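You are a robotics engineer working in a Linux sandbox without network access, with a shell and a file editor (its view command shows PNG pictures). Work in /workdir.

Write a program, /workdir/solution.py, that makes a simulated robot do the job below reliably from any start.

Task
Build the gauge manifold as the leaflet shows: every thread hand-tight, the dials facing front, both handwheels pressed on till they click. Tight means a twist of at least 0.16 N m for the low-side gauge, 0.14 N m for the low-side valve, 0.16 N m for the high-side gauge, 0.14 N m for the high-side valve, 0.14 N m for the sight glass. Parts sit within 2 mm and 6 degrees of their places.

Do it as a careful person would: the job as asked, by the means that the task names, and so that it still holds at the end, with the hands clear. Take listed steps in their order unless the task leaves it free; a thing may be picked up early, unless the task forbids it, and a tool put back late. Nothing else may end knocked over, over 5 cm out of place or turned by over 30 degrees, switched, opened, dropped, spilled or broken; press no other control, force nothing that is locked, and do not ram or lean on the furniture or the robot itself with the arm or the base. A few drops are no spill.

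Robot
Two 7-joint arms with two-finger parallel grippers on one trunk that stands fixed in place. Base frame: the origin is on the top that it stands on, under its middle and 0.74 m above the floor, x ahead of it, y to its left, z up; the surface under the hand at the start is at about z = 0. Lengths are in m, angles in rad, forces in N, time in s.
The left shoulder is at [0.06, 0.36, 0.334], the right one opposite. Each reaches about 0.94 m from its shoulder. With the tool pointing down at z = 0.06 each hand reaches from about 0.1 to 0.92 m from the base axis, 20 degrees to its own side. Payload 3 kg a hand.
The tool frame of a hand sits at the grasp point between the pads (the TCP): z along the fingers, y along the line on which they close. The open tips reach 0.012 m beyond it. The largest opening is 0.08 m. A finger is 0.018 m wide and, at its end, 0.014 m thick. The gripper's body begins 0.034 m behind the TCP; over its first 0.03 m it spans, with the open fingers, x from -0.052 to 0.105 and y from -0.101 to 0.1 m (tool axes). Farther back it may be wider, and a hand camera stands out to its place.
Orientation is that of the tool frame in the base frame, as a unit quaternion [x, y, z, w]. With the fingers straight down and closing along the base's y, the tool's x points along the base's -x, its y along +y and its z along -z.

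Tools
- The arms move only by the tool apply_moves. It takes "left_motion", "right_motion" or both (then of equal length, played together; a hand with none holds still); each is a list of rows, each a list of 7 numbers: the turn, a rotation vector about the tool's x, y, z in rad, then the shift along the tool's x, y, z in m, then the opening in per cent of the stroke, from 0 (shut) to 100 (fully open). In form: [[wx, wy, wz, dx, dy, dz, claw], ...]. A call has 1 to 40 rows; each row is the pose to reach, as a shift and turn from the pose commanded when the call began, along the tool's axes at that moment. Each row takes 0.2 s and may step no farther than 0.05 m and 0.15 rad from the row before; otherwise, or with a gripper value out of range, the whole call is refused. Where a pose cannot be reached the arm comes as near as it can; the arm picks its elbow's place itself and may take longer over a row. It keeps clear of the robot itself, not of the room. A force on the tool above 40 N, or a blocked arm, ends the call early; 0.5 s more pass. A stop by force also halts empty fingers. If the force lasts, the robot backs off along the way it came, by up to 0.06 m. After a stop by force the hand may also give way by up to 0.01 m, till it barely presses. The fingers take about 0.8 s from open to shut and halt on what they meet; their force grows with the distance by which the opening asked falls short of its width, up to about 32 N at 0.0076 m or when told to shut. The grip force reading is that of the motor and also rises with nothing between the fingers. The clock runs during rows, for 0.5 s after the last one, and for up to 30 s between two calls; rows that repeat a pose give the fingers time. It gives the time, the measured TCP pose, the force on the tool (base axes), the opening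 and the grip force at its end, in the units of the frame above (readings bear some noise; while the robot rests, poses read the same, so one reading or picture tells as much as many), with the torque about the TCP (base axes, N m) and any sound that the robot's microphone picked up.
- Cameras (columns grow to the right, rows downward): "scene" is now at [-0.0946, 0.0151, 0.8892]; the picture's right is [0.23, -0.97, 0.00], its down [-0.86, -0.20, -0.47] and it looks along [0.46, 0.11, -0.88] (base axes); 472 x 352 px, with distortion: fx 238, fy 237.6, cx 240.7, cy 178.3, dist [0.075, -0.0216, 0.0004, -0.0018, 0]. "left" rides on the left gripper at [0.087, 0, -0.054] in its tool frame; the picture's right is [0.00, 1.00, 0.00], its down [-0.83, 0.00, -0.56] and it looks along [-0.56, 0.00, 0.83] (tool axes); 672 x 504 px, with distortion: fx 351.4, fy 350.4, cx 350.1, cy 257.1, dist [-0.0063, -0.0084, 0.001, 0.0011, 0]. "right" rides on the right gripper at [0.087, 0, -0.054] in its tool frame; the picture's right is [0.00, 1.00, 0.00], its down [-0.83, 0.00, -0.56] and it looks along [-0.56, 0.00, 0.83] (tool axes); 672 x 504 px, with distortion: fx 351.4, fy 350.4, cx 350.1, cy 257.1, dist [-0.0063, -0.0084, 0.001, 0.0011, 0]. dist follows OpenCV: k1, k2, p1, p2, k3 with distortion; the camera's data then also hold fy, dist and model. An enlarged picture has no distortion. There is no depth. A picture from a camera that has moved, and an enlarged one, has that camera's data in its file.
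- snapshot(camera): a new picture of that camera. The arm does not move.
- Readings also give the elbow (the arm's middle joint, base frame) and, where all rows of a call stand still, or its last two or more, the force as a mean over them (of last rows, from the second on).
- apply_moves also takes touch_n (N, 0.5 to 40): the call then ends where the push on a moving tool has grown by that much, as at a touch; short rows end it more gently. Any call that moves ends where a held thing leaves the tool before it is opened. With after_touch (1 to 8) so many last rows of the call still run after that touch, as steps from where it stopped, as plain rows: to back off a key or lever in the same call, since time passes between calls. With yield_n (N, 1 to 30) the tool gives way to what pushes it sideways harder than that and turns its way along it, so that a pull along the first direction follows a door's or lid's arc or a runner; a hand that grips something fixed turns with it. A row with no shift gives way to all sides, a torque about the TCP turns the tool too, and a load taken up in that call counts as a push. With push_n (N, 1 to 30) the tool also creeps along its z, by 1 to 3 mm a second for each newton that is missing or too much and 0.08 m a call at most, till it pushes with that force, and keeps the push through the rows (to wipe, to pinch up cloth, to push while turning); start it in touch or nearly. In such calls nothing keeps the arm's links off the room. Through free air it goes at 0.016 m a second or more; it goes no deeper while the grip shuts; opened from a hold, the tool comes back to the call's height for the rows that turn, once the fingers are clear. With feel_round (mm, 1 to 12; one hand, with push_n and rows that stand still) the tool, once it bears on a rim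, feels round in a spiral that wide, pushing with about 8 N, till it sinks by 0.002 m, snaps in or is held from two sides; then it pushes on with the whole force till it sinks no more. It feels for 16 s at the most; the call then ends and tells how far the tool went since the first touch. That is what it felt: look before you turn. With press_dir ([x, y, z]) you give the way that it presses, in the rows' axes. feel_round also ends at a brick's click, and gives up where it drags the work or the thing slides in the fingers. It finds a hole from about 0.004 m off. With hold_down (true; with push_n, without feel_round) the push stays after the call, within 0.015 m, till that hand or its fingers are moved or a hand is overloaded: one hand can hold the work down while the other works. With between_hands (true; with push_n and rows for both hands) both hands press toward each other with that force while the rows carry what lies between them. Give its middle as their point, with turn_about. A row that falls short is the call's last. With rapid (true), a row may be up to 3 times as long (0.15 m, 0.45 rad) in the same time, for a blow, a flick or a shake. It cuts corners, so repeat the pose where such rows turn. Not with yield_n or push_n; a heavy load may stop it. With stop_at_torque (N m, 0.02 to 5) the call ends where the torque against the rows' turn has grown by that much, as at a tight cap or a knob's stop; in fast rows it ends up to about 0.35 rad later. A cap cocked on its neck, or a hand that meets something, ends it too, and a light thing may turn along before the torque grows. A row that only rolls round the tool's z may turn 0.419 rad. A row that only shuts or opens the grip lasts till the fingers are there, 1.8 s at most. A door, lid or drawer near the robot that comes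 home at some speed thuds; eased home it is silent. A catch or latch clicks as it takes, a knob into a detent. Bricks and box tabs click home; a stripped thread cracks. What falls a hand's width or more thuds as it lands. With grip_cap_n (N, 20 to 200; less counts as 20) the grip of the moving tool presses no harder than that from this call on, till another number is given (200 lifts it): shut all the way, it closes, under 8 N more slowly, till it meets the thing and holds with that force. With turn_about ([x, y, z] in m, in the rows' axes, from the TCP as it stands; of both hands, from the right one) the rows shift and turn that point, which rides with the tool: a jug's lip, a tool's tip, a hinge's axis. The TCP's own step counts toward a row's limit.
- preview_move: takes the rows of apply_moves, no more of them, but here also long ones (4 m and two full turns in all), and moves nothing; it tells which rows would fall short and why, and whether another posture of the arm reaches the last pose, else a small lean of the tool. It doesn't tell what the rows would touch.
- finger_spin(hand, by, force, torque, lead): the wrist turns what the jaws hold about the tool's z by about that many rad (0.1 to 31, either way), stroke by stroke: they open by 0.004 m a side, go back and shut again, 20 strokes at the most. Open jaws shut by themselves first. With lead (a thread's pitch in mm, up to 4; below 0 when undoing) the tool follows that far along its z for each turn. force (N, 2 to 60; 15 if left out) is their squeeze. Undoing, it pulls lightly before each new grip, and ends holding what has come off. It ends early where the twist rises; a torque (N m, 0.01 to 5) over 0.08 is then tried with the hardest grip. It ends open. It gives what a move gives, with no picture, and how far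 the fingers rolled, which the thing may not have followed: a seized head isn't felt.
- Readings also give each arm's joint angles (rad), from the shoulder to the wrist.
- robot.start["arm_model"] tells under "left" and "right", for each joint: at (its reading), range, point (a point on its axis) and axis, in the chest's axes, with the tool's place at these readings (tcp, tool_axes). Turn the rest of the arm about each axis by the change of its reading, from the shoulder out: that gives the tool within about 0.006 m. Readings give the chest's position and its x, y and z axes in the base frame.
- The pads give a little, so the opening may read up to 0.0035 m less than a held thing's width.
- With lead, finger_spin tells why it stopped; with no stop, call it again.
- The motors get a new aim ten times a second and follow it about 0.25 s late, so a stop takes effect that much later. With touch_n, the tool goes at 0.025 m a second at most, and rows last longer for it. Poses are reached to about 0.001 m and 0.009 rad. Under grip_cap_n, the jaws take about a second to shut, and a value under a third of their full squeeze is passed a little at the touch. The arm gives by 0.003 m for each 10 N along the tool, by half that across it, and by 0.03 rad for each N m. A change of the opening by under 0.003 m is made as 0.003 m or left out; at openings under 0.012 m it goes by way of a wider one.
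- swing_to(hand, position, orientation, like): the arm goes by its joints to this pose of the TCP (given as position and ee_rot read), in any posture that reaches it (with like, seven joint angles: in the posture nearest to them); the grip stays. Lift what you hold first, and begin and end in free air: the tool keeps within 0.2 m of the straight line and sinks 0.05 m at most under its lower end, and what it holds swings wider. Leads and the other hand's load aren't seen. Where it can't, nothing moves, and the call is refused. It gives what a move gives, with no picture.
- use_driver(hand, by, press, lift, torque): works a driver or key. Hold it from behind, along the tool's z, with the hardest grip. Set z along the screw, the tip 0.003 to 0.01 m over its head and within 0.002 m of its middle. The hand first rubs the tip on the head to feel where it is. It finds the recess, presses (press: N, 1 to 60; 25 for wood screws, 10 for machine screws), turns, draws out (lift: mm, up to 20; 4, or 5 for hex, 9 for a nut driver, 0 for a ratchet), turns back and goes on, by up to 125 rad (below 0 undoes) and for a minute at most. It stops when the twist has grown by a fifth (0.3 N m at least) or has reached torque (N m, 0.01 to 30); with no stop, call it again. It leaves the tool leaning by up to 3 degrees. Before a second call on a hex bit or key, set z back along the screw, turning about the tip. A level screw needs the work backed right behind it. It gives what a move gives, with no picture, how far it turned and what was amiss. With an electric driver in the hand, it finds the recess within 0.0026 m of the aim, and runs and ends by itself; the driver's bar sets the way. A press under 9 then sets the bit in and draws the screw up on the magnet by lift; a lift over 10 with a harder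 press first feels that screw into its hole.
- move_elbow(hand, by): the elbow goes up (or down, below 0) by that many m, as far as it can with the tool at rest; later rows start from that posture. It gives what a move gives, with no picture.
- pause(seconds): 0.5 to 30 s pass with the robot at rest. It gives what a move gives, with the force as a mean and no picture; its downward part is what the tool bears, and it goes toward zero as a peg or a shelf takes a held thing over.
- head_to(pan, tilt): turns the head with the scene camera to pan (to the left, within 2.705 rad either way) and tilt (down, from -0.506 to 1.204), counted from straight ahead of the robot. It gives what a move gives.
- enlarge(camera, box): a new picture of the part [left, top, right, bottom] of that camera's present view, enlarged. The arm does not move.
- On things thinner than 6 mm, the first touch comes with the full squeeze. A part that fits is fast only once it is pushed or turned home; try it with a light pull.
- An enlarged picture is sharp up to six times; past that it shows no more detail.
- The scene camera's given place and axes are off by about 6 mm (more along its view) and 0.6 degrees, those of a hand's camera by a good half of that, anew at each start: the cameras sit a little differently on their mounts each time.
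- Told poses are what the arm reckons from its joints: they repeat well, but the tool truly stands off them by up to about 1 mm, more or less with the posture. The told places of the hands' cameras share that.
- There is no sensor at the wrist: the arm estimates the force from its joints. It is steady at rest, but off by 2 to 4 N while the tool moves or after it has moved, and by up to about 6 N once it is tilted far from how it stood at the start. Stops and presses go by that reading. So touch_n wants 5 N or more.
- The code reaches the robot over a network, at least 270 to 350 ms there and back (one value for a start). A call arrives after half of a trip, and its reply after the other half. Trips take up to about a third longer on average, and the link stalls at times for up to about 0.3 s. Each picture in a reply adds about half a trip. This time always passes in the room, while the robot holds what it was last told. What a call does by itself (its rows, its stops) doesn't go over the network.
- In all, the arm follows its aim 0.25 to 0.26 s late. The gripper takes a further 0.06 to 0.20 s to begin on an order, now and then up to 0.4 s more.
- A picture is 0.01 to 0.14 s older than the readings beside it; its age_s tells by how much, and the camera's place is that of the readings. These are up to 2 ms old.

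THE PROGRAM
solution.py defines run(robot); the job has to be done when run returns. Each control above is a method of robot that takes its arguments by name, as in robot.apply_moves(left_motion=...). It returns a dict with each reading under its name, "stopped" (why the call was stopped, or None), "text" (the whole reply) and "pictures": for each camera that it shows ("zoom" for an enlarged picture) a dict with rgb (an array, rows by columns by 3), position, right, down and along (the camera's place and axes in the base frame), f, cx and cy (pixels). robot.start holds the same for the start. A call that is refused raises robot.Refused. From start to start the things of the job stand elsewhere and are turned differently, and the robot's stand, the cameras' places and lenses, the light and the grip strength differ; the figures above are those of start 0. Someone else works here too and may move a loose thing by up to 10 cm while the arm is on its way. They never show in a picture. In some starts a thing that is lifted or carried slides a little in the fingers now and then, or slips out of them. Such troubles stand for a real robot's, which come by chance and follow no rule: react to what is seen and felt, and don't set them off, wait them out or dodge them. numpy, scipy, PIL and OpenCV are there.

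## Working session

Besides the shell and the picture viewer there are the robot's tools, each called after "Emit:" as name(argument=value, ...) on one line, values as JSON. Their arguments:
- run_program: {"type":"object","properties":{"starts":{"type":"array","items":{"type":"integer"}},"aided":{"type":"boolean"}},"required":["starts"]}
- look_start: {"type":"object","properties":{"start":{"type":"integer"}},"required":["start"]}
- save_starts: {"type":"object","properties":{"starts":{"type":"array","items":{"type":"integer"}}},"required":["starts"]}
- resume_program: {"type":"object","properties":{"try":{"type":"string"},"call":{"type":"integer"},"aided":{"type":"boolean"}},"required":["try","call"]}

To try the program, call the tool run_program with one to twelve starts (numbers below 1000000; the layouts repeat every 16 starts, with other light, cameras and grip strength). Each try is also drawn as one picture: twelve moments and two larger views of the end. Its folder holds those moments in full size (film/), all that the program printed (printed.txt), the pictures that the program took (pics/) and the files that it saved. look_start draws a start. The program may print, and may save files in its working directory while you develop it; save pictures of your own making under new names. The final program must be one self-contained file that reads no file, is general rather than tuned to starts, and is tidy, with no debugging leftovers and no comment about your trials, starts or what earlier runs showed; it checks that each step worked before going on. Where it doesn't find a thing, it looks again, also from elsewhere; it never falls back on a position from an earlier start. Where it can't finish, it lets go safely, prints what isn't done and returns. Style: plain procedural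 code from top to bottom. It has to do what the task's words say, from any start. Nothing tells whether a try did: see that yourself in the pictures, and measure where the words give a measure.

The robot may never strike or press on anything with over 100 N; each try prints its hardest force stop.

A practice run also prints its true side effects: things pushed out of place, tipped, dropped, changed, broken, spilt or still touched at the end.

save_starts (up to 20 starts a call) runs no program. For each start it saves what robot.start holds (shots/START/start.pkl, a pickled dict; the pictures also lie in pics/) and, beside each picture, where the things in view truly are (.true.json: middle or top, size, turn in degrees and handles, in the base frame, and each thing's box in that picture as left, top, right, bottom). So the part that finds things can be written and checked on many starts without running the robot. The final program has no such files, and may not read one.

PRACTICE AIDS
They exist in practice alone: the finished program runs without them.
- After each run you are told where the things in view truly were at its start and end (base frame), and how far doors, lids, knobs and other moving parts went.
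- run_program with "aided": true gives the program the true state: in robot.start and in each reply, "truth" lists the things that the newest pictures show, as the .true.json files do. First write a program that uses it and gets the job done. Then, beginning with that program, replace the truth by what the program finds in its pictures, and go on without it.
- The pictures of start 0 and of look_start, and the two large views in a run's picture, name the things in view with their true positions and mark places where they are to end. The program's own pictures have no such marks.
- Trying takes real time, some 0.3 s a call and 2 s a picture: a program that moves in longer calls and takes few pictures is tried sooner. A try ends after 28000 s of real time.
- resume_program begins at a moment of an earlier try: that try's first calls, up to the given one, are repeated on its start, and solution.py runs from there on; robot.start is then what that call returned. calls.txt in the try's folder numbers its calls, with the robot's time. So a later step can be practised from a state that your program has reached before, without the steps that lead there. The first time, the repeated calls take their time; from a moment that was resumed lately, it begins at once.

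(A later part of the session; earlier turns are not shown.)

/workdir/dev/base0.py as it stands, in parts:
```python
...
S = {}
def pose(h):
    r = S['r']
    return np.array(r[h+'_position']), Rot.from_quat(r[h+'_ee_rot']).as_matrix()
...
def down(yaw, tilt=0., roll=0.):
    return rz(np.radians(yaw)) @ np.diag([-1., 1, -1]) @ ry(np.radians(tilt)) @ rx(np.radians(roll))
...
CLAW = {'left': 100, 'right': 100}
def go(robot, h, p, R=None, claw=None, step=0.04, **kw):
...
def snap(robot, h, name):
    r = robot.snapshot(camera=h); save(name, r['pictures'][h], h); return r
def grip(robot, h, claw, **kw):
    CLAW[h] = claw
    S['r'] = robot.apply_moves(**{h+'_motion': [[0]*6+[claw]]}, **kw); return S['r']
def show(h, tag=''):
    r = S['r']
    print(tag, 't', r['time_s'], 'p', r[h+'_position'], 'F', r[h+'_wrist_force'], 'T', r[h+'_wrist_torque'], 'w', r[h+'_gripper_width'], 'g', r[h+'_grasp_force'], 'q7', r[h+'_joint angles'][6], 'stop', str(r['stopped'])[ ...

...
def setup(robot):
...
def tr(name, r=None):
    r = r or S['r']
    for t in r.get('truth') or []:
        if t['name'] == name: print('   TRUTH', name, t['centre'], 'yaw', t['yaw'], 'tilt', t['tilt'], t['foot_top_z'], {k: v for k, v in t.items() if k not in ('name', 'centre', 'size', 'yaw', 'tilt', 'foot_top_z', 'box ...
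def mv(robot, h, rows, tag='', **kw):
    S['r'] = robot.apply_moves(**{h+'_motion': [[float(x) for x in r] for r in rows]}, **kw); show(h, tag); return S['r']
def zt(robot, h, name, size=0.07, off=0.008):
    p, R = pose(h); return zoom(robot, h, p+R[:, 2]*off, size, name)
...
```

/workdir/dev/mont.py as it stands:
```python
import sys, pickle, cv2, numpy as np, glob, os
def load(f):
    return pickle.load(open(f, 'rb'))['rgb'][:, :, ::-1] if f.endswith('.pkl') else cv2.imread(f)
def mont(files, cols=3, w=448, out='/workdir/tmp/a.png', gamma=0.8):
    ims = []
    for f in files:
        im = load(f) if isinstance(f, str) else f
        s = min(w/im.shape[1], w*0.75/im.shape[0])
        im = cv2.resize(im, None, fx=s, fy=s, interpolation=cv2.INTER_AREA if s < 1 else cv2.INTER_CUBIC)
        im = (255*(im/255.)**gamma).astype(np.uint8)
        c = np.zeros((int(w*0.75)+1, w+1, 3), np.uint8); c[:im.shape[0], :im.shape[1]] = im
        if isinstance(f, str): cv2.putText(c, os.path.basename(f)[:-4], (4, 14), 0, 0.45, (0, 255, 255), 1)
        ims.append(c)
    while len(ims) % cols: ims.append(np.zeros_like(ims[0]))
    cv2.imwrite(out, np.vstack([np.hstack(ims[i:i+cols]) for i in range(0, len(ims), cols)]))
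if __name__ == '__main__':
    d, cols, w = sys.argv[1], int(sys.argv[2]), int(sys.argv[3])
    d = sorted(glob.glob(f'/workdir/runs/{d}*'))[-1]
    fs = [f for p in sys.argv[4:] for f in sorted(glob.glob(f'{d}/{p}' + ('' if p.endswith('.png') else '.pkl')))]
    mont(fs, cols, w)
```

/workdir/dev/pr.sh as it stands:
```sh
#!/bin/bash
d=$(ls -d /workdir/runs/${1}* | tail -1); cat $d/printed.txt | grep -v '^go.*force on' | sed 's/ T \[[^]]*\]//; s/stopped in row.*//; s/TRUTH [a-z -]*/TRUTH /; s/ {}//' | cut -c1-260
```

Emit:
resume_program(try="012_start2", call=50, aided=true)

```text
start 2: the program ran to its end; ended at 319 s after 69 calls; force stops 1, the hardest at 40 N; side effects: mf high wheel is still touched; picture: runs/013_start2/film.png
truly, at the start (base frame, m): sight glass middle [0.432, -0.032, 0.011], turned 29.0 degrees; low-side valve middle [0.18, 0.143, 0.011], turned -13.0 degrees; high-side valve middle [0.253, 0.087, 0.011], turned -124.0 degrees; low-side handwheel middle [0.175, 0.057, 0.008], turned 66.0 degrees; high-side handwheel middle [0.261, -0.004, 0.008], turned -40.0 degrees; low-side gauge middle [0.452, 0.194, 0.013], turned 169.0 degrees; high-side gauge middle [0.41, -0.125, 0.052], turned -90.0 degrees; leaflet middle [0.612, 0.015, 0.133], turned -88.0 degrees; blue coupling middle [0.352, -0.362, 0.008], turned -173.0 degrees; green coupling middle [0.307, -0.277, 0.008], turned -173.0 degrees; hose chart middle [0.639, -0.55, 0.133], turned -90.0 degrees; red coupling middle [0.262, -0.342, 0.008], turned -173.0 degrees; yellow coupling middle [0.217, -0.232, 0.008], turned -173.0 degrees
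truly, at the end (base frame, m): sight glass middle [0.432, -0.032, 0.011], turned 29.0 degrees; low-side valve middle [0.18, 0.143, 0.011], turned -13.0 degrees; high-side valve middle [0.355, -0.048, 0.056], turned 180.0 degrees; low-side handwheel middle [0.175, 0.057, 0.008], turned 66.0 degrees; high-side handwheel middle [0.353, -0.047, 0.093], turned -40.0 degrees; low-side gauge middle [0.452, 0.194, 0.013], turned 169.0 degrees; high-side gauge middle [0.41, -0.125, 0.052], turned -90.0 degrees; yellow coupling middle [0.217, -0.232, 0.008], turned -173.0 degrees; green coupling middle [0.307, -0.277, 0.008], turned -173.0 degrees; leaflet middle [0.612, 0.015, 0.133], turned -88.0 degrees; red coupling middle [0.262, -0.342, 0.008], turned -173.0 degrees; blue coupling middle [0.352, -0.362, 0.008], turned -173.0 degrees
stops so far: 1, the hardest at 40 N / fingers rolled: 1.047 / strokes: 1
spin t 235.0 p [0.3557, -0.0469, 0.0666] F [-0.9, -0.8, 0.2] T [-0.09, -0.44, -0.13] w 0.0346 g 0.1 q7 -0.356 stop None | stops so far: 1, the hardest at 40 N / fingers rolled: 1.047 / strokes: 1
spin t 244.5 p [0.3556, -0.0479, 0.0661] F [-0.3, 1.2, 1.6] T [-0.23, -0.21, -0.08] w 0.0346 g 0.1 q7 -0.354 stop None | stops so far: 1, the hardest at 40 N / fingers rolled: 1.047 / strokes: 1
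   TRUTH high-side valve [0.355, -0.048, 0.056] yaw -60.0 tilt 0 [0.035, 0.077] {}
spin t 254.9 p [0.3557, -0.0475, 0.0667] F [-1.2, 0.6, 0.1] T [-0.12, -0.32, -0.08] w 0.0346 g 0.1 q7 -0.342 stop None | stops so far: 1, the hardest at 40 N / fingers rolled: 1.047 / strokes: 1
spin t 271.3 p [0.3554, -0.0477, 0.0666] F [-0.3, 0.6, 0.7] T [-0.19, -0.27, -0.08] w 0.0346 g 0.1 q7 0.389 stop the twist at the wrist rose to the torque asked for | stops so far: 1, the hardest at 40 N / fingers rolled: 0.733 / strokes: 2
   TRUTH high-side valve [0.355, -0.048, 0.056] yaw -176.0 tilt 0 [0.035, 0.077] {}
spin 0.2 t 283.4 p [0.3556, -0.0479, 0.0667] F [-1.5, 0.6, 0.3] T [-0.27, -0.35, -0.2] w 0.0371 g 0.1 q7 0.368 stop the twist at the wrist rose to the torque asked for | stops so far: 1, the hardest at 40 N / fingers rolled: 0.017 / strokes: 2
   TRUTH high-side valve [0.355, -0.048, 0.056] yaw 180.0 tilt 0 [0.035, 0.077] {}
spin 0.25 t 296.1 p [0.3559, -0.0481, 0.0667] F [-2.0, 0.1, -0.5] T [-0.01, -0.34, -0.01] w 0.0365 g 0.0 q7 0.3 stop the twist at the wrist rose to the torque asked for | stops so far: 1, the hardest at 40 N / fingers rolled: 0.035 / strokes: 2
   TRUTH high-side valve [0.355, -0.048, 0.056] yaw 180.0 tilt 0 [0.035, 0.077] {}
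spin 0.3 t 302.9 p [0.3558, -0.0481, 0.0666] F [-1.3, 0.0, -0.3] T [-0.12, -0.35, -0.1] w 0.0368 g 0.0 q7 -0.044 stop None | stops so far: 1, the hardest at 40 N / fingers rolled: 0.401 / strokes: 1
   TRUTH high-side valve [0.355, -0.048, 0.056] yaw 180.0 tilt 0 [0.035, 0.077] {}
   TRUTH high-side handwheel [0.261, -0.004, 0.008] yaw -40.0 tilt 0 [0.0, 0.016] {}
 t 313.3 p [0.261, -0.0038, 0.0155] F [0.7, 0.5, 3.3] T [-0.02, -0.13, 0.17] w 0.0374 g 24.8 q7 0.579 stop None | stops so far: 1, the hardest at 40 N
   TRUTH high-side handwheel [0.261, -0.004, 0.008] yaw -40.0 tilt 0 [0.0, 0.016] {}
   TRUTH high-side handwheel [0.261, -0.005, 0.113] yaw -40.0 tilt 0 [0.105, 0.121] {}
   TRUTH high-side handwheel [0.354, -0.047, 0.093] yaw -40.0 tilt 0 [0.085, 0.101] {}
```

```bash
cd /workdir; dev/pr.sh 0 | sed 's/ \/ stops so far.*N//; s/stops so far[^/]*//; s/F \[[^]]*\]//' | head -34| cut -c1-170;  python3 dev/mont.py 0 4 350 'a?' b00 'c0.3' 'd[0124]'
```

```text
go right [ 0.312  -0.0472  0.2432] err 0.1211 0.007 None
swing right t 84.5 mg 0.19 [-0.53 -1.12  0.3   2.85  0.27  1.4  -0.97] dq [-0.01  0.    0.01 -0.    0.01  0.   -0.  ] dp [ 0.0005 -0.0003  0.0004] None 
swing left t 87.3 mg 0.65 [ 0.96  0.13 -0.02  2.38  0.    0.62  0.42] dq [-0.02 -0.    0.02 -0.   -0.01  0.    0.01] dp [-0.0001 -0.0004  0.0001] None 
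spin t 99.2 p [0.3556, -0.0483, 0.065]  w 0.0346 g 0.2 q7 -0.445 stop None | / fingers rolled: 1.047 / strokes: 1
   TRUTH [0.355, -0.048, 0.059] yaw 120.0 tilt 0 [0.038, 0.08]
spin t 109.2 p [0.3556, -0.0473, 0.0656]  w 0.0346 g 0.0 q7 -0.4 stop None | / fingers rolled: 1.047 / strokes: 1
spin t 118.6 p [0.3545, -0.0469, 0.0658]  w 0.0346 g 0.2 q7 -0.396 stop None | / fingers rolled: 1.047 / strokes: 1
spin t 128.5 p [0.3556, -0.048, 0.065]  w 0.0346 g 0.1 q7 -0.391 stop None | / fingers rolled: 1.047 / strokes: 1
   TRUTH [0.355, -0.048, 0.058] yaw -60.0 tilt 0 [0.037, 0.079]
spin t 138.1 p [0.3546, -0.047, 0.0654]  w 0.0346 g 0.0 q7 -0.38 stop None | / fingers rolled: 1.047 / strokes: 1
spin t 147.6 p [0.3555, -0.0477, 0.0653]  w 0.0346 g 0.1 q7 -0.375 stop None | / fingers rolled: 1.047 / strokes: 1
spin t 157.2 p [0.3557, -0.0471, 0.0659]  w 0.0346 g 0.0 q7 -0.391 stop None | / fingers rolled: 1.047 / strokes: 1
   TRUTH [0.355, -0.048, 0.058] yaw 120.0 tilt 0 [0.037, 0.079]
spin t 167.1 p [0.3557, -0.0467, 0.0655]  w 0.0346 g 0.0 q7 -0.375 stop None | / fingers rolled: 1.047 / strokes: 1
spin t 176.9 p [0.3556, -0.0475, 0.0657]  w 0.0346 g 0.1 q7 -0.363 stop None | / fingers rolled: 1.047 / strokes: 1
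spin t 186.4 p [0.3557, -0.0474, 0.0654]  w 0.0346 g 0.0 q7 -0.361 stop None | / fingers rolled: 1.047 / strokes: 1
   TRUTH [0.355, -0.048, 0.057] yaw -60.0 tilt 0 [0.036, 0.078]
spin t 196.4 p [0.3557, -0.0471, 0.0655]  w 0.0346 g 0.2 q7 -0.361 stop None | / fingers rolled: 1.047 / strokes: 1
spin t 206.0 p [0.3555, -0.0469, 0.0663]  w 0.0346 g 0.1 q7 -0.363 stop None | / fingers rolled: 1.047 / strokes: 1
spin t 215.5 p [0.3558, -0.0475, 0.0658]  w 0.0346 g 0.0 q7 -0.353 stop None | / fingers rolled: 1.047 / strokes: 1
   TRUTH [0.355, -0.048, 0.057] yaw 120.0 tilt 0 [0.036, 0.078]
spin t 225.5 p [0.3556, -0.0474, 0.0659]  w 0.0346 g 0.1 q7 -0.358 stop None | / fingers rolled: 1.047 / strokes: 1
spin t 235.0 p [0.3557, -0.0469, 0.0666]  w 0.0346 g 0.1 q7 -0.356 stop None | / fingers rolled: 1.047 / strokes: 1
spin t 244.5 p [0.3556, -0.0479, 0.0661]  w 0.0346 g 0.1 q7 -0.354 stop None | / fingers rolled: 1.047 / strokes: 1
   TRUTH [0.355, -0.048, 0.056] yaw -60.0 tilt 0 [0.035, 0.077]
spin t 254.9 p [0.3557, -0.0475, 0.0667]  w 0.0346 g 0.1 q7 -0.342 stop None | / fingers rolled: 1.047 / strokes: 1
spin t 271.3 p [0.3554, -0.0477, 0.0666]  w 0.0346 g 0.1 q7 0.389 stop the twist at the wrist rose to the torque asked for | / fingers rolled: 0.733 / strokes: 2
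   TRUTH [0.355, -0.048, 0.056] yaw -176.0 tilt 0 [0.035, 0.077]
spin 0.2 t 283.4 p [0.3556, -0.0479, 0.0667]  w 0.0371 g 0.1 q7 0.368 stop the twist at the wrist rose to the torque asked for | / fingers rolled: 0.017 / strokes: 2
   TRUTH [0.355, -0.048, 0.056] yaw 180.0 tilt 0 [0.035, 0.077]
spin 0.25 t 296.1 p [0.3559, -0.0481, 0.0667]  w 0.0365 g 0.0 q7 0.3 stop the twist at the wrist rose to the torque asked for | / fingers rolled: 0.035 / strokes: 2
   TRUTH [0.355, -0.048, 0.056] yaw 180.0 tilt 0 [0.035, 0.077]
spin 0.3 t 302.9 p [0.3558, -0.0481, 0.0666]  w 0.0368 g 0.0 q7 -0.044 stop None | / fingers rolled: 0.401 / strokes: 1
   TRUTH [0.355, -0.048, 0.056] yaw 180.0 tilt 0 [0.035, 0.077]
```

View /workdir/tmp/a.png

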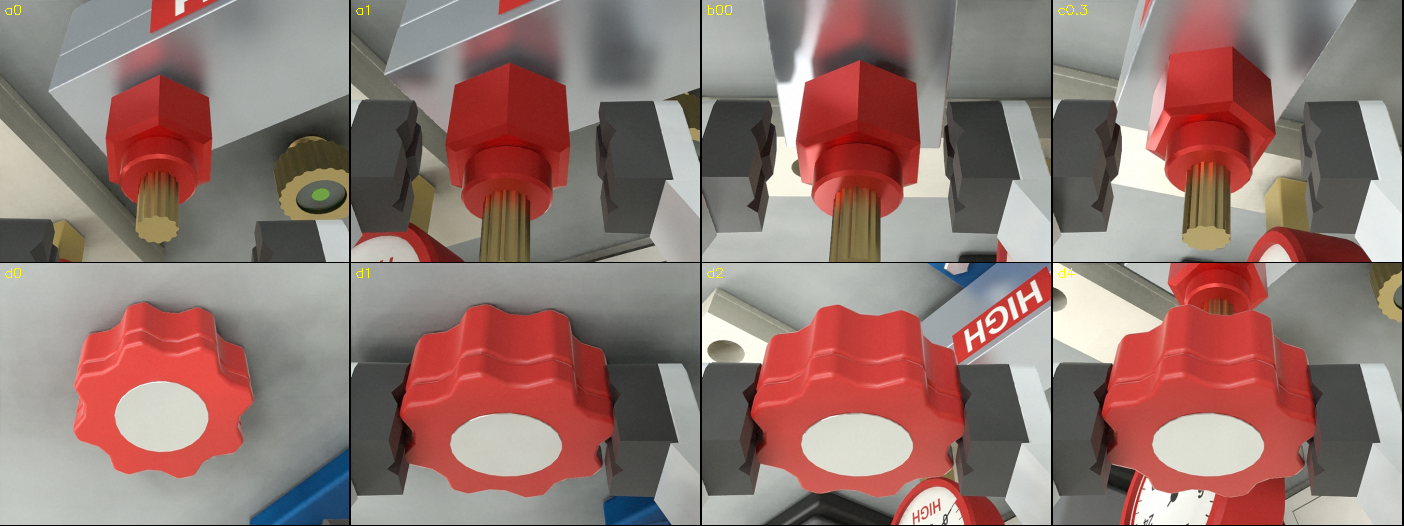

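```bash
cd /workdir; tail -2 runs/013_start2/calls.txt; cat > dev/e4.py <<'EOF'
def run(robot):
    setup(robot); h = 'left'; CLAW[h] = 0; up = np.array([0, 0, 1.]); n = 'high-side handwheel'
    p0, R = pose(h)
    go(robot, h, p0-0.02*up, R, step=0.001, touch_n=5); show(h, 'touch'); tr(n, zt(robot, h, 'a0'))
    mv(robot, h, [[0]*7]*3, 'feel', push_n=10, feel_round=4); tr(n, zt(robot, h, 'a1'))
    for f in (15, 20, 25, 30):
        r = mv(robot, h, [[0]*7]*8, f'push {f}', push_n=f); tr(n, zt(robot, h, f'a{f}'))
        if 'click' in r['text']: break
    p = pose(h)[0]
    go(robot, h, p+0.002*up, R, step=0.001); show(h, 'pull');  tr(n, zt(robot, h, 'b0'))
    grip(robot, h, 70); go(robot, h, p+0.08*up, R); tr(n, zt(robot, h, 'b1', 0.08, 0.08))
    n = 'high-side gauge'; R = down(-90); g = np.array([0.41, -0.125, 0.08])
    go(robot, h, g+0.07*up, R, claw=60); tr(n, snap(robot, h, 'c0'))
    go(robot, h, g, R, step=0.005, touch_n=8); grip(robot, h, 0); show(h); tr(n, snap(robot, h, 'c1'))
    go(robot, h, g+0.11*up, R, step=0.015); t = tr(n, snap(robot, h, 'c2'))
    g = np.array([0.355, 0.07-0.052, 0.08+0.04])
    go(robot, h, g+0.07*up, R); go(robot, h, g+0.008*up, R, step=0.015); tr(n, snap(robot, h, 'c3'))
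    go(robot, h, g-0.015*up, R, step=0.001, touch_n=5); show(h, 'touch'); tr(n, snap(robot, h, 'c4'))
    mv(robot, h, [[0]*7]*3, 'feel', push_n=8, feel_round=4); tr(n, snap(robot, h, 'c5'))
EOF
cat dev/base0.py dev/e4.py > solution.py
```

```text
118 318.8 s apply_moves
119 319.1 s enlarge
```

Emit:
resume_program(try="013_start2", call=118, aided=true)

```text
start 2: the program ran to its end; ended at 385 s after 31 calls; force stops 0; side effects: mf high gauge is still touched; picture: runs/014_start2/film.png
truly, at the start (base frame, m): sight glass middle [0.432, -0.032, 0.011], turned 29.0 degrees; low-side valve middle [0.18, 0.143, 0.011], turned -13.0 degrees; high-side valve middle [0.253, 0.087, 0.011], turned -124.0 degrees; low-side handwheel middle [0.175, 0.057, 0.008], turned 66.0 degrees; high-side handwheel middle [0.261, -0.004, 0.008], turned -40.0 degrees; low-side gauge middle [0.452, 0.194, 0.013], turned 169.0 degrees; high-side gauge middle [0.41, -0.125, 0.052], turned -90.0 degrees; leaflet middle [0.612, 0.015, 0.133], turned -88.0 degrees; blue coupling middle [0.352, -0.362, 0.008], turned -173.0 degrees; green coupling middle [0.307, -0.277, 0.008], turned -173.0 degrees; hose chart middle [0.639, -0.55, 0.133], turned -90.0 degrees; red coupling middle [0.262, -0.342, 0.008], turned -173.0 degrees; yellow coupling middle [0.217, -0.232, 0.008], turned -173.0 degrees
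truly, at the end (base frame, m): sight glass middle [0.432, -0.032, 0.011], turned 29.0 degrees; low-side valve middle [0.18, 0.143, 0.011], turned -13.0 degrees; high-side valve middle [0.355, -0.048, 0.056], turned 180.0 degrees; low-side handwheel middle [0.175, 0.057, 0.008], turned 66.0 degrees; high-side handwheel middle [0.355, -0.048, 0.074], turned -40.0 degrees; low-side gauge middle [0.452, 0.194, 0.013], turned 169.0 degrees; high-side gauge middle [0.354, 0.018, 0.085], turned -93.0 degrees; leaflet middle [0.612, 0.015, 0.133], turned -88.0 degrees; yellow coupling middle [0.217, -0.232, 0.008], turned -173.0 degrees; green coupling middle [0.307, -0.277, 0.008], turned -173.0 degrees; blue coupling middle [0.352, -0.362, 0.008], turned -173.0 degrees; red coupling middle [0.262, -0.342, 0.008], turned -173.0 degrees
dest at 40 N
   TRUTH high-side handwheel [0.355, -0.048, 0.075] yaw -40.0 tilt 0 [0.067, 0.083] {}
push 20 t 335.4 p [0.3554, -0.0475, 0.0816] F [-6.0, 5.5, 20.5] T [-0.05, -0.37, 0.18] w 0.0374 g 24.9 q7 0.297 stop None | heard: snap / stops so far: 1, the hardest at 40 N
   TRUTH high-side handwheel [0.355, -0.048, 0.074] yaw -40.0 tilt 0 [0.066, 0.083] {}
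push 25 t 338.2 p [0.3554, -0.0475, 0.0816] F [-7.2, 7.3, 25.9] T [-0.05, -0.36, 0.14] w 0.0374 g 25.2 q7 0.297 stop None | stops so far: 1, the hardest at 40 N
   TRUTH high-side handwheel [0.355, -0.048, 0.074] yaw -40.0 tilt 0 [0.066, 0.083] {}
push 30 t 341.1 p [0.3555, -0.0476, 0.0812] F [-7.6, 8.4, 28.4] T [-0.05, -0.3, 0.15] w 0.0374 g 25.0 q7 0.297 stop None | stops so far: 1, the hardest at 40 N
   TRUTH high-side handwheel [0.355, -0.048, 0.074] yaw -39.0 tilt 0 [0.066, 0.083] {}
pull t 343.0 p [0.3555, -0.0476, 0.0812] F [-6.5, 5.9, 22.6] T [-0.04, -0.42, 0.15] w 0.0374 g 25.1 q7 0.293 stop None | stops so far: 1, the hardest at 40 N
   TRUTH high-side handwheel [0.355, -0.048, 0.074] yaw -39.0 tilt 0 [0.066, 0.083] {}
go left [ 0.3555 -0.0476  0.1612] err 0.0086 0.011 None
   TRUTH high-side handwheel [0.355, -0.048, 0.074] yaw -40.0 tilt 0 [0.066, 0.083] {}
   TRUTH high-side gauge [0.41, -0.125, 0.052] yaw -90.0 tilt 0 [0.006, 0.098] {}
 t 354.7 p [0.4098, -0.1244, 0.0795] F [-1.2, 0.3, 1.0] T [-0.14, -0.16, 0.16] w 0.0259 g 24.9 q7 -0.346 stop None | stops so far: 1, the hardest at 40 N
   TRUTH high-side gauge [0.409, -0.125, 0.052] yaw -90.0 tilt 1 [0.006, 0.098] {}
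   TRUTH high-side gauge [0.409, -0.126, 0.162] yaw -90.0 tilt 1 [0.116, 0.208] {}
   TRUTH high-side gauge [0.355, 0.018, 0.1] yaw -90.0 tilt 1 [0.054, 0.146] {}
go left [0.355 0.018 0.105] err 0.0078 0.005 stopped in row 17 (left hand): the force on the tool changed by as muc
touch t 366.4 p [0.3553, 0.0188, 0.1128] F [-2.4, -0.1, 2.6] T [-0.04, -0.4, 0.13] w 0.0259 g 25.1 q7 -0.567 stop stopped in row 17 (left hand): the force on the tool changed by as much as was asked; the commanded pose now l | stops so far: 1, the hardest at 40 N
   TRUTH high-side gauge [0.355, 0.018, 0.085] yaw -90.0 tilt 0 [0.039, 0.131] {}
feel t 384.3 p [0.354, 0.0186, 0.1118] F [0.9, -1.3, 9.2] T [-0.09, -0.12, -0.02] w 0.0259 g 25.1 q7 -0.588 stop None | the left tool went since the first touch: [-0.0016, -0.0002, -0.0012] / stops so far: 1, the hardest at 40 N
   TRUTH high-side gauge [0.354, 0.018, 0.085] yaw -93.0 tilt 2 [0.038, 0.132] {}
```

```bash
cd /workdir; sed -i "s/s\/ {}\/\/'/s\/ {}\/\/; s\/stops so far: [0-9]*, the hardest at [0-9]* N\/\/'/" dev/pr.sh; sed -i "s/s\/stopped in row.\*\/\/;/s\/stopped in row [^:]*:\/\/; s\/; the commanded[^|]*\/\/;/" dev/pr.sh; dev/pr.sh 0 | head -14;  python3 dev/mont.py 0 4 350 a1 'b1' 'c[0-5]'
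```

```text
touch t 323.7 p [0.3551, -0.0476, 0.0831] F [1.7, 0.7, 3.6] w 0.0374 g 25.0 q7 0.286 stop  the force on the tool changed by as much as was asked| 
   TRUTH [0.355, -0.048, 0.076] yaw -40.0 tilt 0 [0.067, 0.084]
feel t 329.6 p [0.3555, -0.0475, 0.083] F [-0.9, -0.9, 2.0] w 0.0374 g 25.4 q7 0.291 stop  it sank and bears again, or is held from two sides| the left tool went since the first touch: [0.0001, 0.0005, 0.0001] / 
   TRUTH [0.355, -0.048, 0.076] yaw -40.0 tilt 0 [0.067, 0.084]
push 15 t 332.5 p [0.3557, -0.0479, 0.0826] F [-4.5, 3.3, 13.9] w 0.0374 g 24.9 q7 0.293 stop None | 
   TRUTH [0.355, -0.048, 0.075] yaw -40.0 tilt 0 [0.067, 0.083]
push 20 t 335.4 p [0.3554, -0.0475, 0.0816] F [-6.0, 5.5, 20.5] w 0.0374 g 24.9 q7 0.297 stop None | heard: snap / 
   TRUTH [0.355, -0.048, 0.074] yaw -40.0 tilt 0 [0.066, 0.083]
push 25 t 338.2 p [0.3554, -0.0475, 0.0816] F [-7.2, 7.3, 25.9] w 0.0374 g 25.2 q7 0.297 stop None | 
   TRUTH [0.355, -0.048, 0.074] yaw -40.0 tilt 0 [0.066, 0.083]
push 30 t 341.1 p [0.3555, -0.0476, 0.0812] F [-7.6, 8.4, 28.4] w 0.0374 g 25.0 q7 0.297 stop None | 
   TRUTH [0.355, -0.048, 0.074] yaw -39.0 tilt 0 [0.066, 0.083]
pull t 343.0 p [0.3555, -0.0476, 0.0812] F [-6.5, 5.9, 22.6] w 0.0374 g 25.1 q7 0.293 stop None | 
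   TRUTH [0.355, -0.048, 0.074] yaw -39.0 tilt 0 [0.066, 0.083]
```

View /workdir/tmp/a.png

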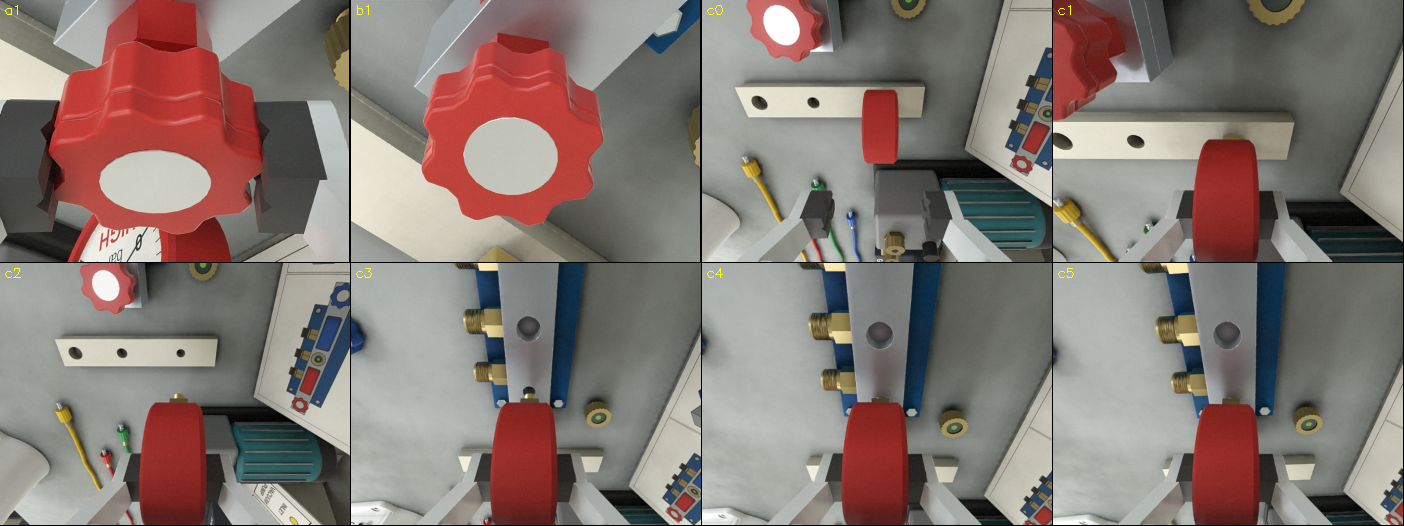

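```bash
cd /workdir; tail -4 runs/014_start2/calls.txt; cat > dev/e4.py <<'EOF'
def run(robot):
    setup(robot); h = 'left'; CLAW[h] = 0; up = np.array([0, 0, 1.]); n = 'high-side gauge'
    p0, R = pose(h)
    for i in range(9):
        S['r'] = r = robot.finger_spin(hand=h, by=np.pi/2 if i == 0 else np.pi, lead=1.0, torque=0.16, force=25); show(h, 'spin'); tr(n, snap(robot, h, f'a{i}'))
        if r['stopped']: break
        grip(robot, h, 100)
        mv(robot, h, [[0, 0, -np.pi*k/8, 0, 0, 0, 100] for k in range(1, 9)], 'back')
EOF
cat dev/base0.py dev/e4.py > solution.py
```

```text
146 366.4 s apply_moves
147 366.7 s snapshot
148 384.3 s apply_moves
149 384.6 s snapshot
```

Emit:
resume_program(try="014_start2", call=146, aided=true)

```text
start 2: the program ran to its end; ended at 460 s after 26 calls; force stops 0; side effects: none; picture: runs/015_start2/film.png
truly, at the start (base frame, m): sight glass middle [0.432, -0.032, 0.011], turned 29.0 degrees; low-side valve middle [0.18, 0.143, 0.011], turned -13.0 degrees; high-side valve middle [0.253, 0.087, 0.011], turned -124.0 degrees; low-side handwheel middle [0.175, 0.057, 0.008], turned 66.0 degrees; high-side handwheel middle [0.261, -0.004, 0.008], turned -40.0 degrees; low-side gauge middle [0.452, 0.194, 0.013], turned 169.0 degrees; high-side gauge middle [0.41, -0.125, 0.052], turned -90.0 degrees; leaflet middle [0.612, 0.015, 0.133], turned -88.0 degrees; blue coupling middle [0.352, -0.362, 0.008], turned -173.0 degrees; green coupling middle [0.307, -0.277, 0.008], turned -173.0 degrees; hose chart middle [0.639, -0.55, 0.133], turned -90.0 degrees; red coupling middle [0.262, -0.342, 0.008], turned -173.0 degrees; yellow coupling middle [0.217, -0.232, 0.008], turned -173.0 degrees
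truly, at the end (base frame, m): sight glass middle [0.432, -0.032, 0.011], turned 29.0 degrees; low-side valve middle [0.18, 0.143, 0.011], turned -13.0 degrees; high-side valve middle [0.355, -0.048, 0.056], turned 180.0 degrees; low-side handwheel middle [0.175, 0.057, 0.008], turned 66.0 degrees; high-side handwheel middle [0.355, -0.048, 0.074], turned -40.0 degrees; low-side gauge middle [0.452, 0.194, 0.013], turned 169.0 degrees; high-side gauge middle [0.355, 0.018, 0.082], turned -79.0 degrees; leaflet middle [0.612, 0.015, 0.133], turned -88.0 degrees; yellow coupling middle [0.217, -0.232, 0.008], turned -173.0 degrees; green coupling middle [0.307, -0.277, 0.008], turned -173.0 degrees; blue coupling middle [0.352, -0.362, 0.008], turned -173.0 degrees; red coupling middle [0.262, -0.342, 0.008], turned -173.0 degrees
.946 stop None | stops so far: 1, the hardest at 40 N
spin t 387.0 p [0.3554, 0.0182, 0.1118] F [0.8, 0.6, 2.6] T [-0.13, -0.1, 0.21] w 0.041 g 0.1 q7 -2.037 stop None | stops so far: 1, the hardest at 40 N / fingers rolled: 3.142 / strokes: 2
   TRUTH high-side gauge [0.355, 0.018, 0.084] yaw 0.0 tilt 0 [0.038, 0.13] {}
back t 391.3 p [0.3554, 0.0174, 0.112] F [-0.4, 2.1, 0.9] T [-0.34, -0.25, -0.01] w 0.08 g 0.2 q7 0.934 stop None | stops so far: 1, the hardest at 40 N
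spin t 399.9 p [0.3558, 0.0183, 0.1116] F [-1.7, 0.2, -0.3] T [-0.22, -0.26, 0.07] w 0.041 g 0.0 q7 -2.049 stop None | stops so far: 1, the hardest at 40 N / fingers rolled: 3.142 / strokes: 2
   TRUTH high-side gauge [0.355, 0.018, 0.084] yaw 179.0 tilt 0 [0.038, 0.129] {}
back t 404.4 p [0.3557, 0.0182, 0.1116] F [1.0, -0.8, -0.2] T [0.13, -0.19, 0.03] w 0.08 g 0.1 q7 0.941 stop None | stops so far: 1, the hardest at 40 N
spin t 413.1 p [0.3555, 0.0183, 0.1112] F [0.7, 0.4, 0.2] T [-0.16, -0.16, 0.14] w 0.041 g 0.0 q7 -2.044 stop None | stops so far: 1, the hardest at 40 N / fingers rolled: 3.142 / strokes: 2
   TRUTH high-side gauge [0.355, 0.018, 0.083] yaw 0.0 tilt 0 [0.037, 0.129] {}
back t 417.3 p [0.3555, 0.0184, 0.1112] F [0.2, 0.5, -0.2] T [-0.35, -0.17, 0.16] w 0.08 g 0.0 q7 0.939 stop None | stops so far: 1, the hardest at 40 N
spin t 426.4 p [0.3557, 0.0183, 0.1108] F [0.7, 3.2, 2.2] T [-0.27, -0.08, 0.1] w 0.041 g 0.1 q7 -2.051 stop None | stops so far: 1, the hardest at 40 N / fingers rolled: 3.142 / strokes: 2
   TRUTH high-side gauge [0.355, 0.018, 0.083] yaw 180.0 tilt 0 [0.037, 0.128] {}
back t 430.9 p [0.3555, 0.0185, 0.1106] F [1.2, -2.1, 1.2] T [0.11, -0.14, 0.05] w 0.08 g 0.0 q7 0.929 stop None | stops so far: 1, the hardest at 40 N
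spin t 439.8 p [0.3557, 0.0181, 0.1102] F [-1.1, 0.0, 1.4] T [-0.16, -0.31, -0.07] w 0.041 g 0.1 q7 -2.046 stop None | stops so far: 1, the hardest at 40 N / fingers rolled: 3.142 / strokes: 2
   TRUTH high-side gauge [0.355, 0.018, 0.082] yaw 0.0 tilt 0 [0.036, 0.128] {}
back t 444.2 p [0.3559, 0.0177, 0.1107] F [1.3, 0.2, -0.7] T [-0.18, -0.06, 0.2] w 0.08 g 0.1 q7 0.937 stop None | stops so far: 1, the hardest at 40 N
spin t 458.9 p [0.3557, 0.0177, 0.1102] F [-0.5, -0.5, -0.4] T [-0.03, -0.38, 0.11] w 0.041 g 0.1 q7 -0.372 stop the twist at the wrist rose to the torque asked for | stops so far: 1, the hardest at 40 N / fingers rolled: 1.117 / strokes: 3
   TRUTH high-side gauge [0.355, 0.018, 0.082] yaw -79.0 tilt 0 [0.036, 0.128] {}
```

```bash
cd /workdir; dev/pr.sh 0 | grep -v '^back' 
```

```text
spin t 373.8 p [0.3548, 0.0181, 0.1123] F [-0.1, -1.6, 2.5] w 0.041 g 0.1 q7 -2.04 stop None |  / fingers rolled: 1.571 / strokes: 2
   TRUTH [0.355, 0.018, 0.085] yaw 179.0 tilt 0 [0.039, 0.13]
spin t 387.0 p [0.3554, 0.0182, 0.1118] F [0.8, 0.6, 2.6] w 0.041 g 0.1 q7 -2.037 stop None |  / fingers rolled: 3.142 / strokes: 2
   TRUTH [0.355, 0.018, 0.084] yaw 0.0 tilt 0 [0.038, 0.13]
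spin t 399.9 p [0.3558, 0.0183, 0.1116] F [-1.7, 0.2, -0.3] w 0.041 g 0.0 q7 -2.049 stop None |  / fingers rolled: 3.142 / strokes: 2
   TRUTH [0.355, 0.018, 0.084] yaw 179.0 tilt 0 [0.038, 0.129]
spin t 413.1 p [0.3555, 0.0183, 0.1112] F [0.7, 0.4, 0.2] w 0.041 g 0.0 q7 -2.044 stop None |  / fingers rolled: 3.142 / strokes: 2
   TRUTH [0.355, 0.018, 0.083] yaw 0.0 tilt 0 [0.037, 0.129]
spin t 426.4 p [0.3557, 0.0183, 0.1108] F [0.7, 3.2, 2.2] w 0.041 g 0.1 q7 -2.051 stop None |  / fingers rolled: 3.142 / strokes: 2
   TRUTH [0.355, 0.018, 0.083] yaw 180.0 tilt 0 [0.037, 0.128]
spin t 439.8 p [0.3557, 0.0181, 0.1102] F [-1.1, 0.0, 1.4] w 0.041 g 0.1 q7 -2.046 stop None |  / fingers rolled: 3.142 / strokes: 2
   TRUTH [0.355, 0.018, 0.082] yaw 0.0 tilt 0 [0.036, 0.128]
spin t 458.9 p [0.3557, 0.0177, 0.1102] F [-0.5, -0.5, -0.4] w 0.041 g 0.1 q7 -0.372 stop the twist at the wrist rose to the torque asked for |  / fingers rolled: 1.117 / strokes: 3
   TRUTH [0.355, 0.018, 0.082] yaw -79.0 tilt 0 [0.036, 0.128]
```

```bash
cd /workdir; cat > dev/e4.py <<'EOF'
def run(robot):
    setup(robot); h = 'left'; CLAW[h] = 0; up = np.array([0, 0, 1.]); n = 'high-side gauge'
    p0, R = pose(h); R = down(-20)
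    go(robot, h, p0, R); tr(n, snap(robot, h, 'x'))
    go(robot, h, p0-0.023*up, R, step=0.001, touch_n=5); show(h, 'touch'); tr(n, snap(robot, h, 'x'))
    if pose(h)[0][2] > 0.116: mv(robot, h, [[0]*7]*3, 'feel', push_n=8, feel_round=4); tr(n, snap(robot, h, 'c5'))
    for i in range(9):
        S['r'] = r = robot.finger_spin(hand=h, by=np.pi*8/9 if i == 0 else np.pi, lead=1.0, torque=0.1, force=25); show(h, 'spin'); tr(n, snap(robot, h, f'a{i}'))
        if r['stopped']: break
        grip(robot, h, 100)
        mv(robot, h, [[0, 0, -np.pi*k/8, 0, 0, 0, 100] for k in range(1, 9)], 'back')
    for t in (0.13, 0.16, 0.2, 0.25, 0.3, 0.35, 0.4):
        S['r'] = r = robot.finger_spin(hand=h, by=0.5, lead=1.0, torque=t, force=30); show(h, f'spin {t}'); tr(n, snap(robot, h, f'x'))
EOF
cat dev/base0.py dev/e4.py > solution.py; sed -n '143,146p' runs/014_start2/calls.txt
```

```text
143 359.9 s apply_moves
144 361.7 s apply_moves
145 362.0 s snapshot
146 366.4 s apply_moves
```

Emit:
resume_program(try="014_start2", call=144, aided=true)

```text
start 2: the program ran to its end; ended at 590 s after 44 calls; force stops 1, the hardest at 40 N; side effects: none; picture: runs/016_start2/film.png
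truly, at the start (base frame, m): sight glass middle [0.432, -0.032, 0.011], turned 29.0 degrees; low-side valve middle [0.18, 0.143, 0.011], turned -13.0 degrees; high-side valve middle [0.253, 0.087, 0.011], turned -124.0 degrees; low-side handwheel middle [0.175, 0.057, 0.008], turned 66.0 degrees; high-side handwheel middle [0.261, -0.004, 0.008], turned -40.0 degrees; low-side gauge middle [0.452, 0.194, 0.013], turned 169.0 degrees; high-side gauge middle [0.41, -0.125, 0.052], turned -90.0 degrees; leaflet middle [0.612, 0.015, 0.133], turned -88.0 degrees; blue coupling middle [0.352, -0.362, 0.008], turned -173.0 degrees; green coupling middle [0.307, -0.277, 0.008], turned -173.0 degrees; hose chart middle [0.639, -0.55, 0.133], turned -90.0 degrees; red coupling middle [0.262, -0.342, 0.008], turned -173.0 degrees; yellow coupling middle [0.217, -0.232, 0.008], turned -173.0 degrees
truly, at the end (base frame, m): sight glass middle [0.432, -0.032, 0.011], turned 29.0 degrees; low-side valve middle [0.18, 0.143, 0.011], turned -13.0 degrees; high-side valve middle [0.355, -0.048, 0.056], turned 180.0 degrees; low-side handwheel middle [0.175, 0.057, 0.008], turned 66.0 degrees; high-side handwheel middle [0.355, -0.048, 0.074], turned -40.0 degrees; low-side gauge middle [0.452, 0.194, 0.013], turned 169.0 degrees; high-side gauge middle [0.355, 0.018, 0.082], turned -20.0 degrees; leaflet middle [0.612, 0.015, 0.133], turned -88.0 degrees; yellow coupling middle [0.217, -0.232, 0.008], turned -173.0 degrees; green coupling middle [0.307, -0.277, 0.008], turned -173.0 degrees; blue coupling middle [0.352, -0.362, 0.008], turned -173.0 degrees; red coupling middle [0.262, -0.342, 0.008], turned -173.0 degrees
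41 g 0.1 q7 0.925 stop the twist at the wrist rose to the torque asked for | stops so far: 1, the hardest at 40 N / fingers rolled: 0.96 / strokes: 2
   TRUTH high-side gauge [0.355, 0.018, 0.082] yaw -1.0 tilt 0 [0.036, 0.128] {}
spin 0.13 t 514.5 p [0.3547, 0.0185, 0.109] F [0.2, -0.1, -0.2] T [-0.17, -0.09, -0.04] w 0.041 g 0.1 q7 0.852 stop the twist at the wrist rose to the torque asked for | stops so far: 1, the hardest at 40 N / fingers rolled: 0.035 / strokes: 2
   TRUTH high-side gauge [0.355, 0.018, 0.082] yaw -6.0 tilt 0 [0.036, 0.128] {}
spin 0.16 t 527.0 p [0.3549, 0.0185, 0.1089] F [-0.8, 0.9, -0.4] T [-0.28, -0.41, 0.04] w 0.041 g 0.0 q7 0.796 stop the twist at the wrist rose to the torque asked for | stops so far: 1, the hardest at 40 N / fingers rolled: 0.035 / strokes: 2
   TRUTH high-side gauge [0.355, 0.018, 0.082] yaw -9.0 tilt 0 [0.036, 0.128] {}
spin 0.2 t 539.6 p [0.3551, 0.0184, 0.1088] F [-0.9, -2.7, -0.4] T [0.16, -0.35, 0.04] w 0.041 g 0.1 q7 0.716 stop the twist at the wrist rose to the torque asked for | stops so far: 1, the hardest at 40 N / fingers rolled: 0.035 / strokes: 2
   TRUTH high-side gauge [0.355, 0.018, 0.082] yaw -14.0 tilt 0 [0.036, 0.128] {}
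spin 0.25 t 552.4 p [0.3552, 0.0185, 0.1087] F [-1.0, 0.3, 0.3] T [-0.13, -0.39, 0.01] w 0.041 g 0.0 q7 0.621 stop the twist at the wrist rose to the torque asked for | stops so far: 1, the hardest at 40 N / fingers rolled: 0.035 / strokes: 2
   TRUTH high-side gauge [0.355, 0.018, 0.082] yaw -20.0 tilt 0 [0.036, 0.128] {}
spin 0.3 t 564.9 p [0.3554, 0.0183, 0.1089] F [-2.9, 2.2, -0.1] T [-0.3, -0.33, 0.03] w 0.041 g 0.2 q7 0.6 stop the twist at the wrist rose to the torque asked for | stops so far: 1, the hardest at 40 N / fingers rolled: 0.035 / strokes: 2
   TRUTH high-side gauge [0.355, 0.018, 0.082] yaw -20.0 tilt 0 [0.036, 0.128] {}
spin 0.35 t 577.0 p [0.3557, 0.0182, 0.1088] F [-1.0, -1.6, 2.8] T [0.07, -0.33, 0.01] w 0.041 g 0.1 q7 0.607 stop the twist at the wrist rose to the torque asked for | stops so far: 1, the hardest at 40 N / fingers rolled: 0.0 / strokes: 2
   TRUTH high-side gauge [0.355, 0.018, 0.082] yaw -20.0 tilt 0 [0.036, 0.128] {}
spin 0.4 t 589.7 p [0.3561, 0.0179, 0.1086] F [-0.4, 1.5, 0.4] T [-0.14, -0.02, 0.16] w 0.041 g 0.0 q7 0.597 stop the twist at the wrist rose to the torque asked for | stops so far: 1, the hardest at 40 N / fingers rolled: 0.017 / strokes: 2
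   TRUTH high-side gauge [0.355, 0.018, 0.082] yaw -20.0 tilt 0 [0.036, 0.128] {}
```

```bash
cd /workdir; dev/pr.sh 0 | grep -v '^back' | sed 's/F \[[^]]*\]//' | head -22 | cut -c1-150
```

```text
   TRUTH [0.355, 0.018, 0.1] yaw -21.0 tilt 1 [0.054, 0.146]
touch t 369.1 p [0.355, 0.0183, 0.1125]  w 0.0259 g 25.4 q7 0.618 stop  the force on the tool changed by as much as was asked| 
   TRUTH [0.355, 0.018, 0.085] yaw -20.0 tilt 0 [0.039, 0.131]
spin t 387.0 p [0.3553, 0.0182, 0.112]  w 0.041 g 0.1 q7 -1.977 stop None |  / fingers rolled: 2.793 / strokes: 4
   TRUTH [0.355, 0.018, 0.084] yaw -179.0 tilt 0 [0.039, 0.13]
spin t 401.1 p [0.3561, 0.0177, 0.112]  w 0.041 g 0.0 q7 -1.99 stop None |  / fingers rolled: 3.142 / strokes: 2
   TRUTH [0.355, 0.018, 0.084] yaw 1.0 tilt 0 [0.038, 0.13]
spin t 416.0 p [0.3548, 0.0178, 0.1111]  w 0.041 g 0.1 q7 -1.991 stop None |  / fingers rolled: 3.142 / strokes: 2
   TRUTH [0.355, 0.018, 0.083] yaw -179.0 tilt 0 [0.038, 0.129]
spin t 439.0 p [0.355, 0.0179, 0.1105]  w 0.041 g 0.1 q7 -1.983 stop None |  / fingers rolled: 3.142 / strokes: 4
   TRUTH [0.355, 0.018, 0.083] yaw 2.0 tilt 0 [0.037, 0.129]
spin t 454.0 p [0.356, 0.0181, 0.1098]  w 0.041 g 0.0 q7 -1.991 stop None |  / fingers rolled: 3.142 / strokes: 2
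   TRUTH [0.355, 0.018, 0.082] yaw -178.0 tilt 0 [0.037, 0.128]
spin t 482.2 p [0.3551, 0.0177, 0.1097]  w 0.0611 g 0.1 q7 -1.522 stop None |  / fingers rolled: 3.142 / strokes: 3
   TRUTH [0.355, 0.018, 0.082] yaw 31.0 tilt 0 [0.036, 0.128]
spin t 501.7 p [0.3548, 0.0182, 0.1093]  w 0.041 g 0.1 q7 0.925 stop the twist at the wrist rose to the torque asked for |  / fingers rolled: 0.96 / s
   TRUTH [0.355, 0.018, 0.082] yaw -1.0 tilt 0 [0.036, 0.128]
spin 0.13 t 514.5 p [0.3547, 0.0185, 0.109]  w 0.041 g 0.1 q7 0.852 stop the twist at the wrist rose to the torque asked for |  / fingers rolled: 0.03
   TRUTH [0.355, 0.018, 0.082] yaw -6.0 tilt 0 [0.036, 0.128]
spin 0.16 t 527.0 p [0.3549, 0.0185, 0.1089]  w 0.041 g 0.0 q7 0.796 stop the twist at the wrist rose to the torque asked for |  / fingers rolled: 0.0
   TRUTH [0.355, 0.018, 0.082] yaw -9.0 tilt 0 [0.036, 0.128]
spin 0.2 t 539.6 p [0.3551, 0.0184, 0.1088]  w 0.041 g 0.1 q7 0.716 stop the twist at the wrist rose to the torque asked for |  / fingers rolled: 0.03
```

```bash
cd /workdir; tail -5 runs/015_start2/calls.txt; cat > dev/e4.py <<'EOF'
def run(robot):
    setup(robot); h = 'left'; CLAW[h] = 0; up = np.array([0, 0, 1.]); n = 'high-side gauge'
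    yaw = lambda: round(np.degrees(np.arctan2(pose(h)[1][1, 1], pose(h)[1][0, 1]))-90, 1)
    grip(robot, h, 0)
    for T, st in ((0.1, 0.03), (0.15, 0.03), (0.2, 0.03), (0.2, 0.015), (0.3, 0.015), (0.3, 0.06)):
        for k in range(5):
            r = mv(robot, h, [[0, 0, st*k, 0, 0, 0, 0] for k in range(1, 41)], f'turn {T} {st}', stop_at_torque=T); print('   yaw', yaw())
            if r['stopped']: break
        tr(n, snap(robot, h, 'x'))
        S['r'] = robot.pause(seconds=3); show(h, 'pause')
        mv(robot, h, [[0, 0, -0.1*k, 0, 0, 0, 0] for k in range(1, 9)], f'back')
    for t in (0.5, 0.7, 1.0):
        S['r'] = r = robot.finger_spin(hand=h, by=1.0, lead=1.0, torque=t, force=30); show(h, f'spin {t}'); tr(n, snap(robot, h, f'x'))
EOF
cat dev/base0.py dev/e4.py > solution.py
```

```text
168 440.2 s snapshot
169 441.7 s apply_moves
170 444.2 s apply_moves
171 458.9 s finger_spin
172 459.2 s snapshot
```

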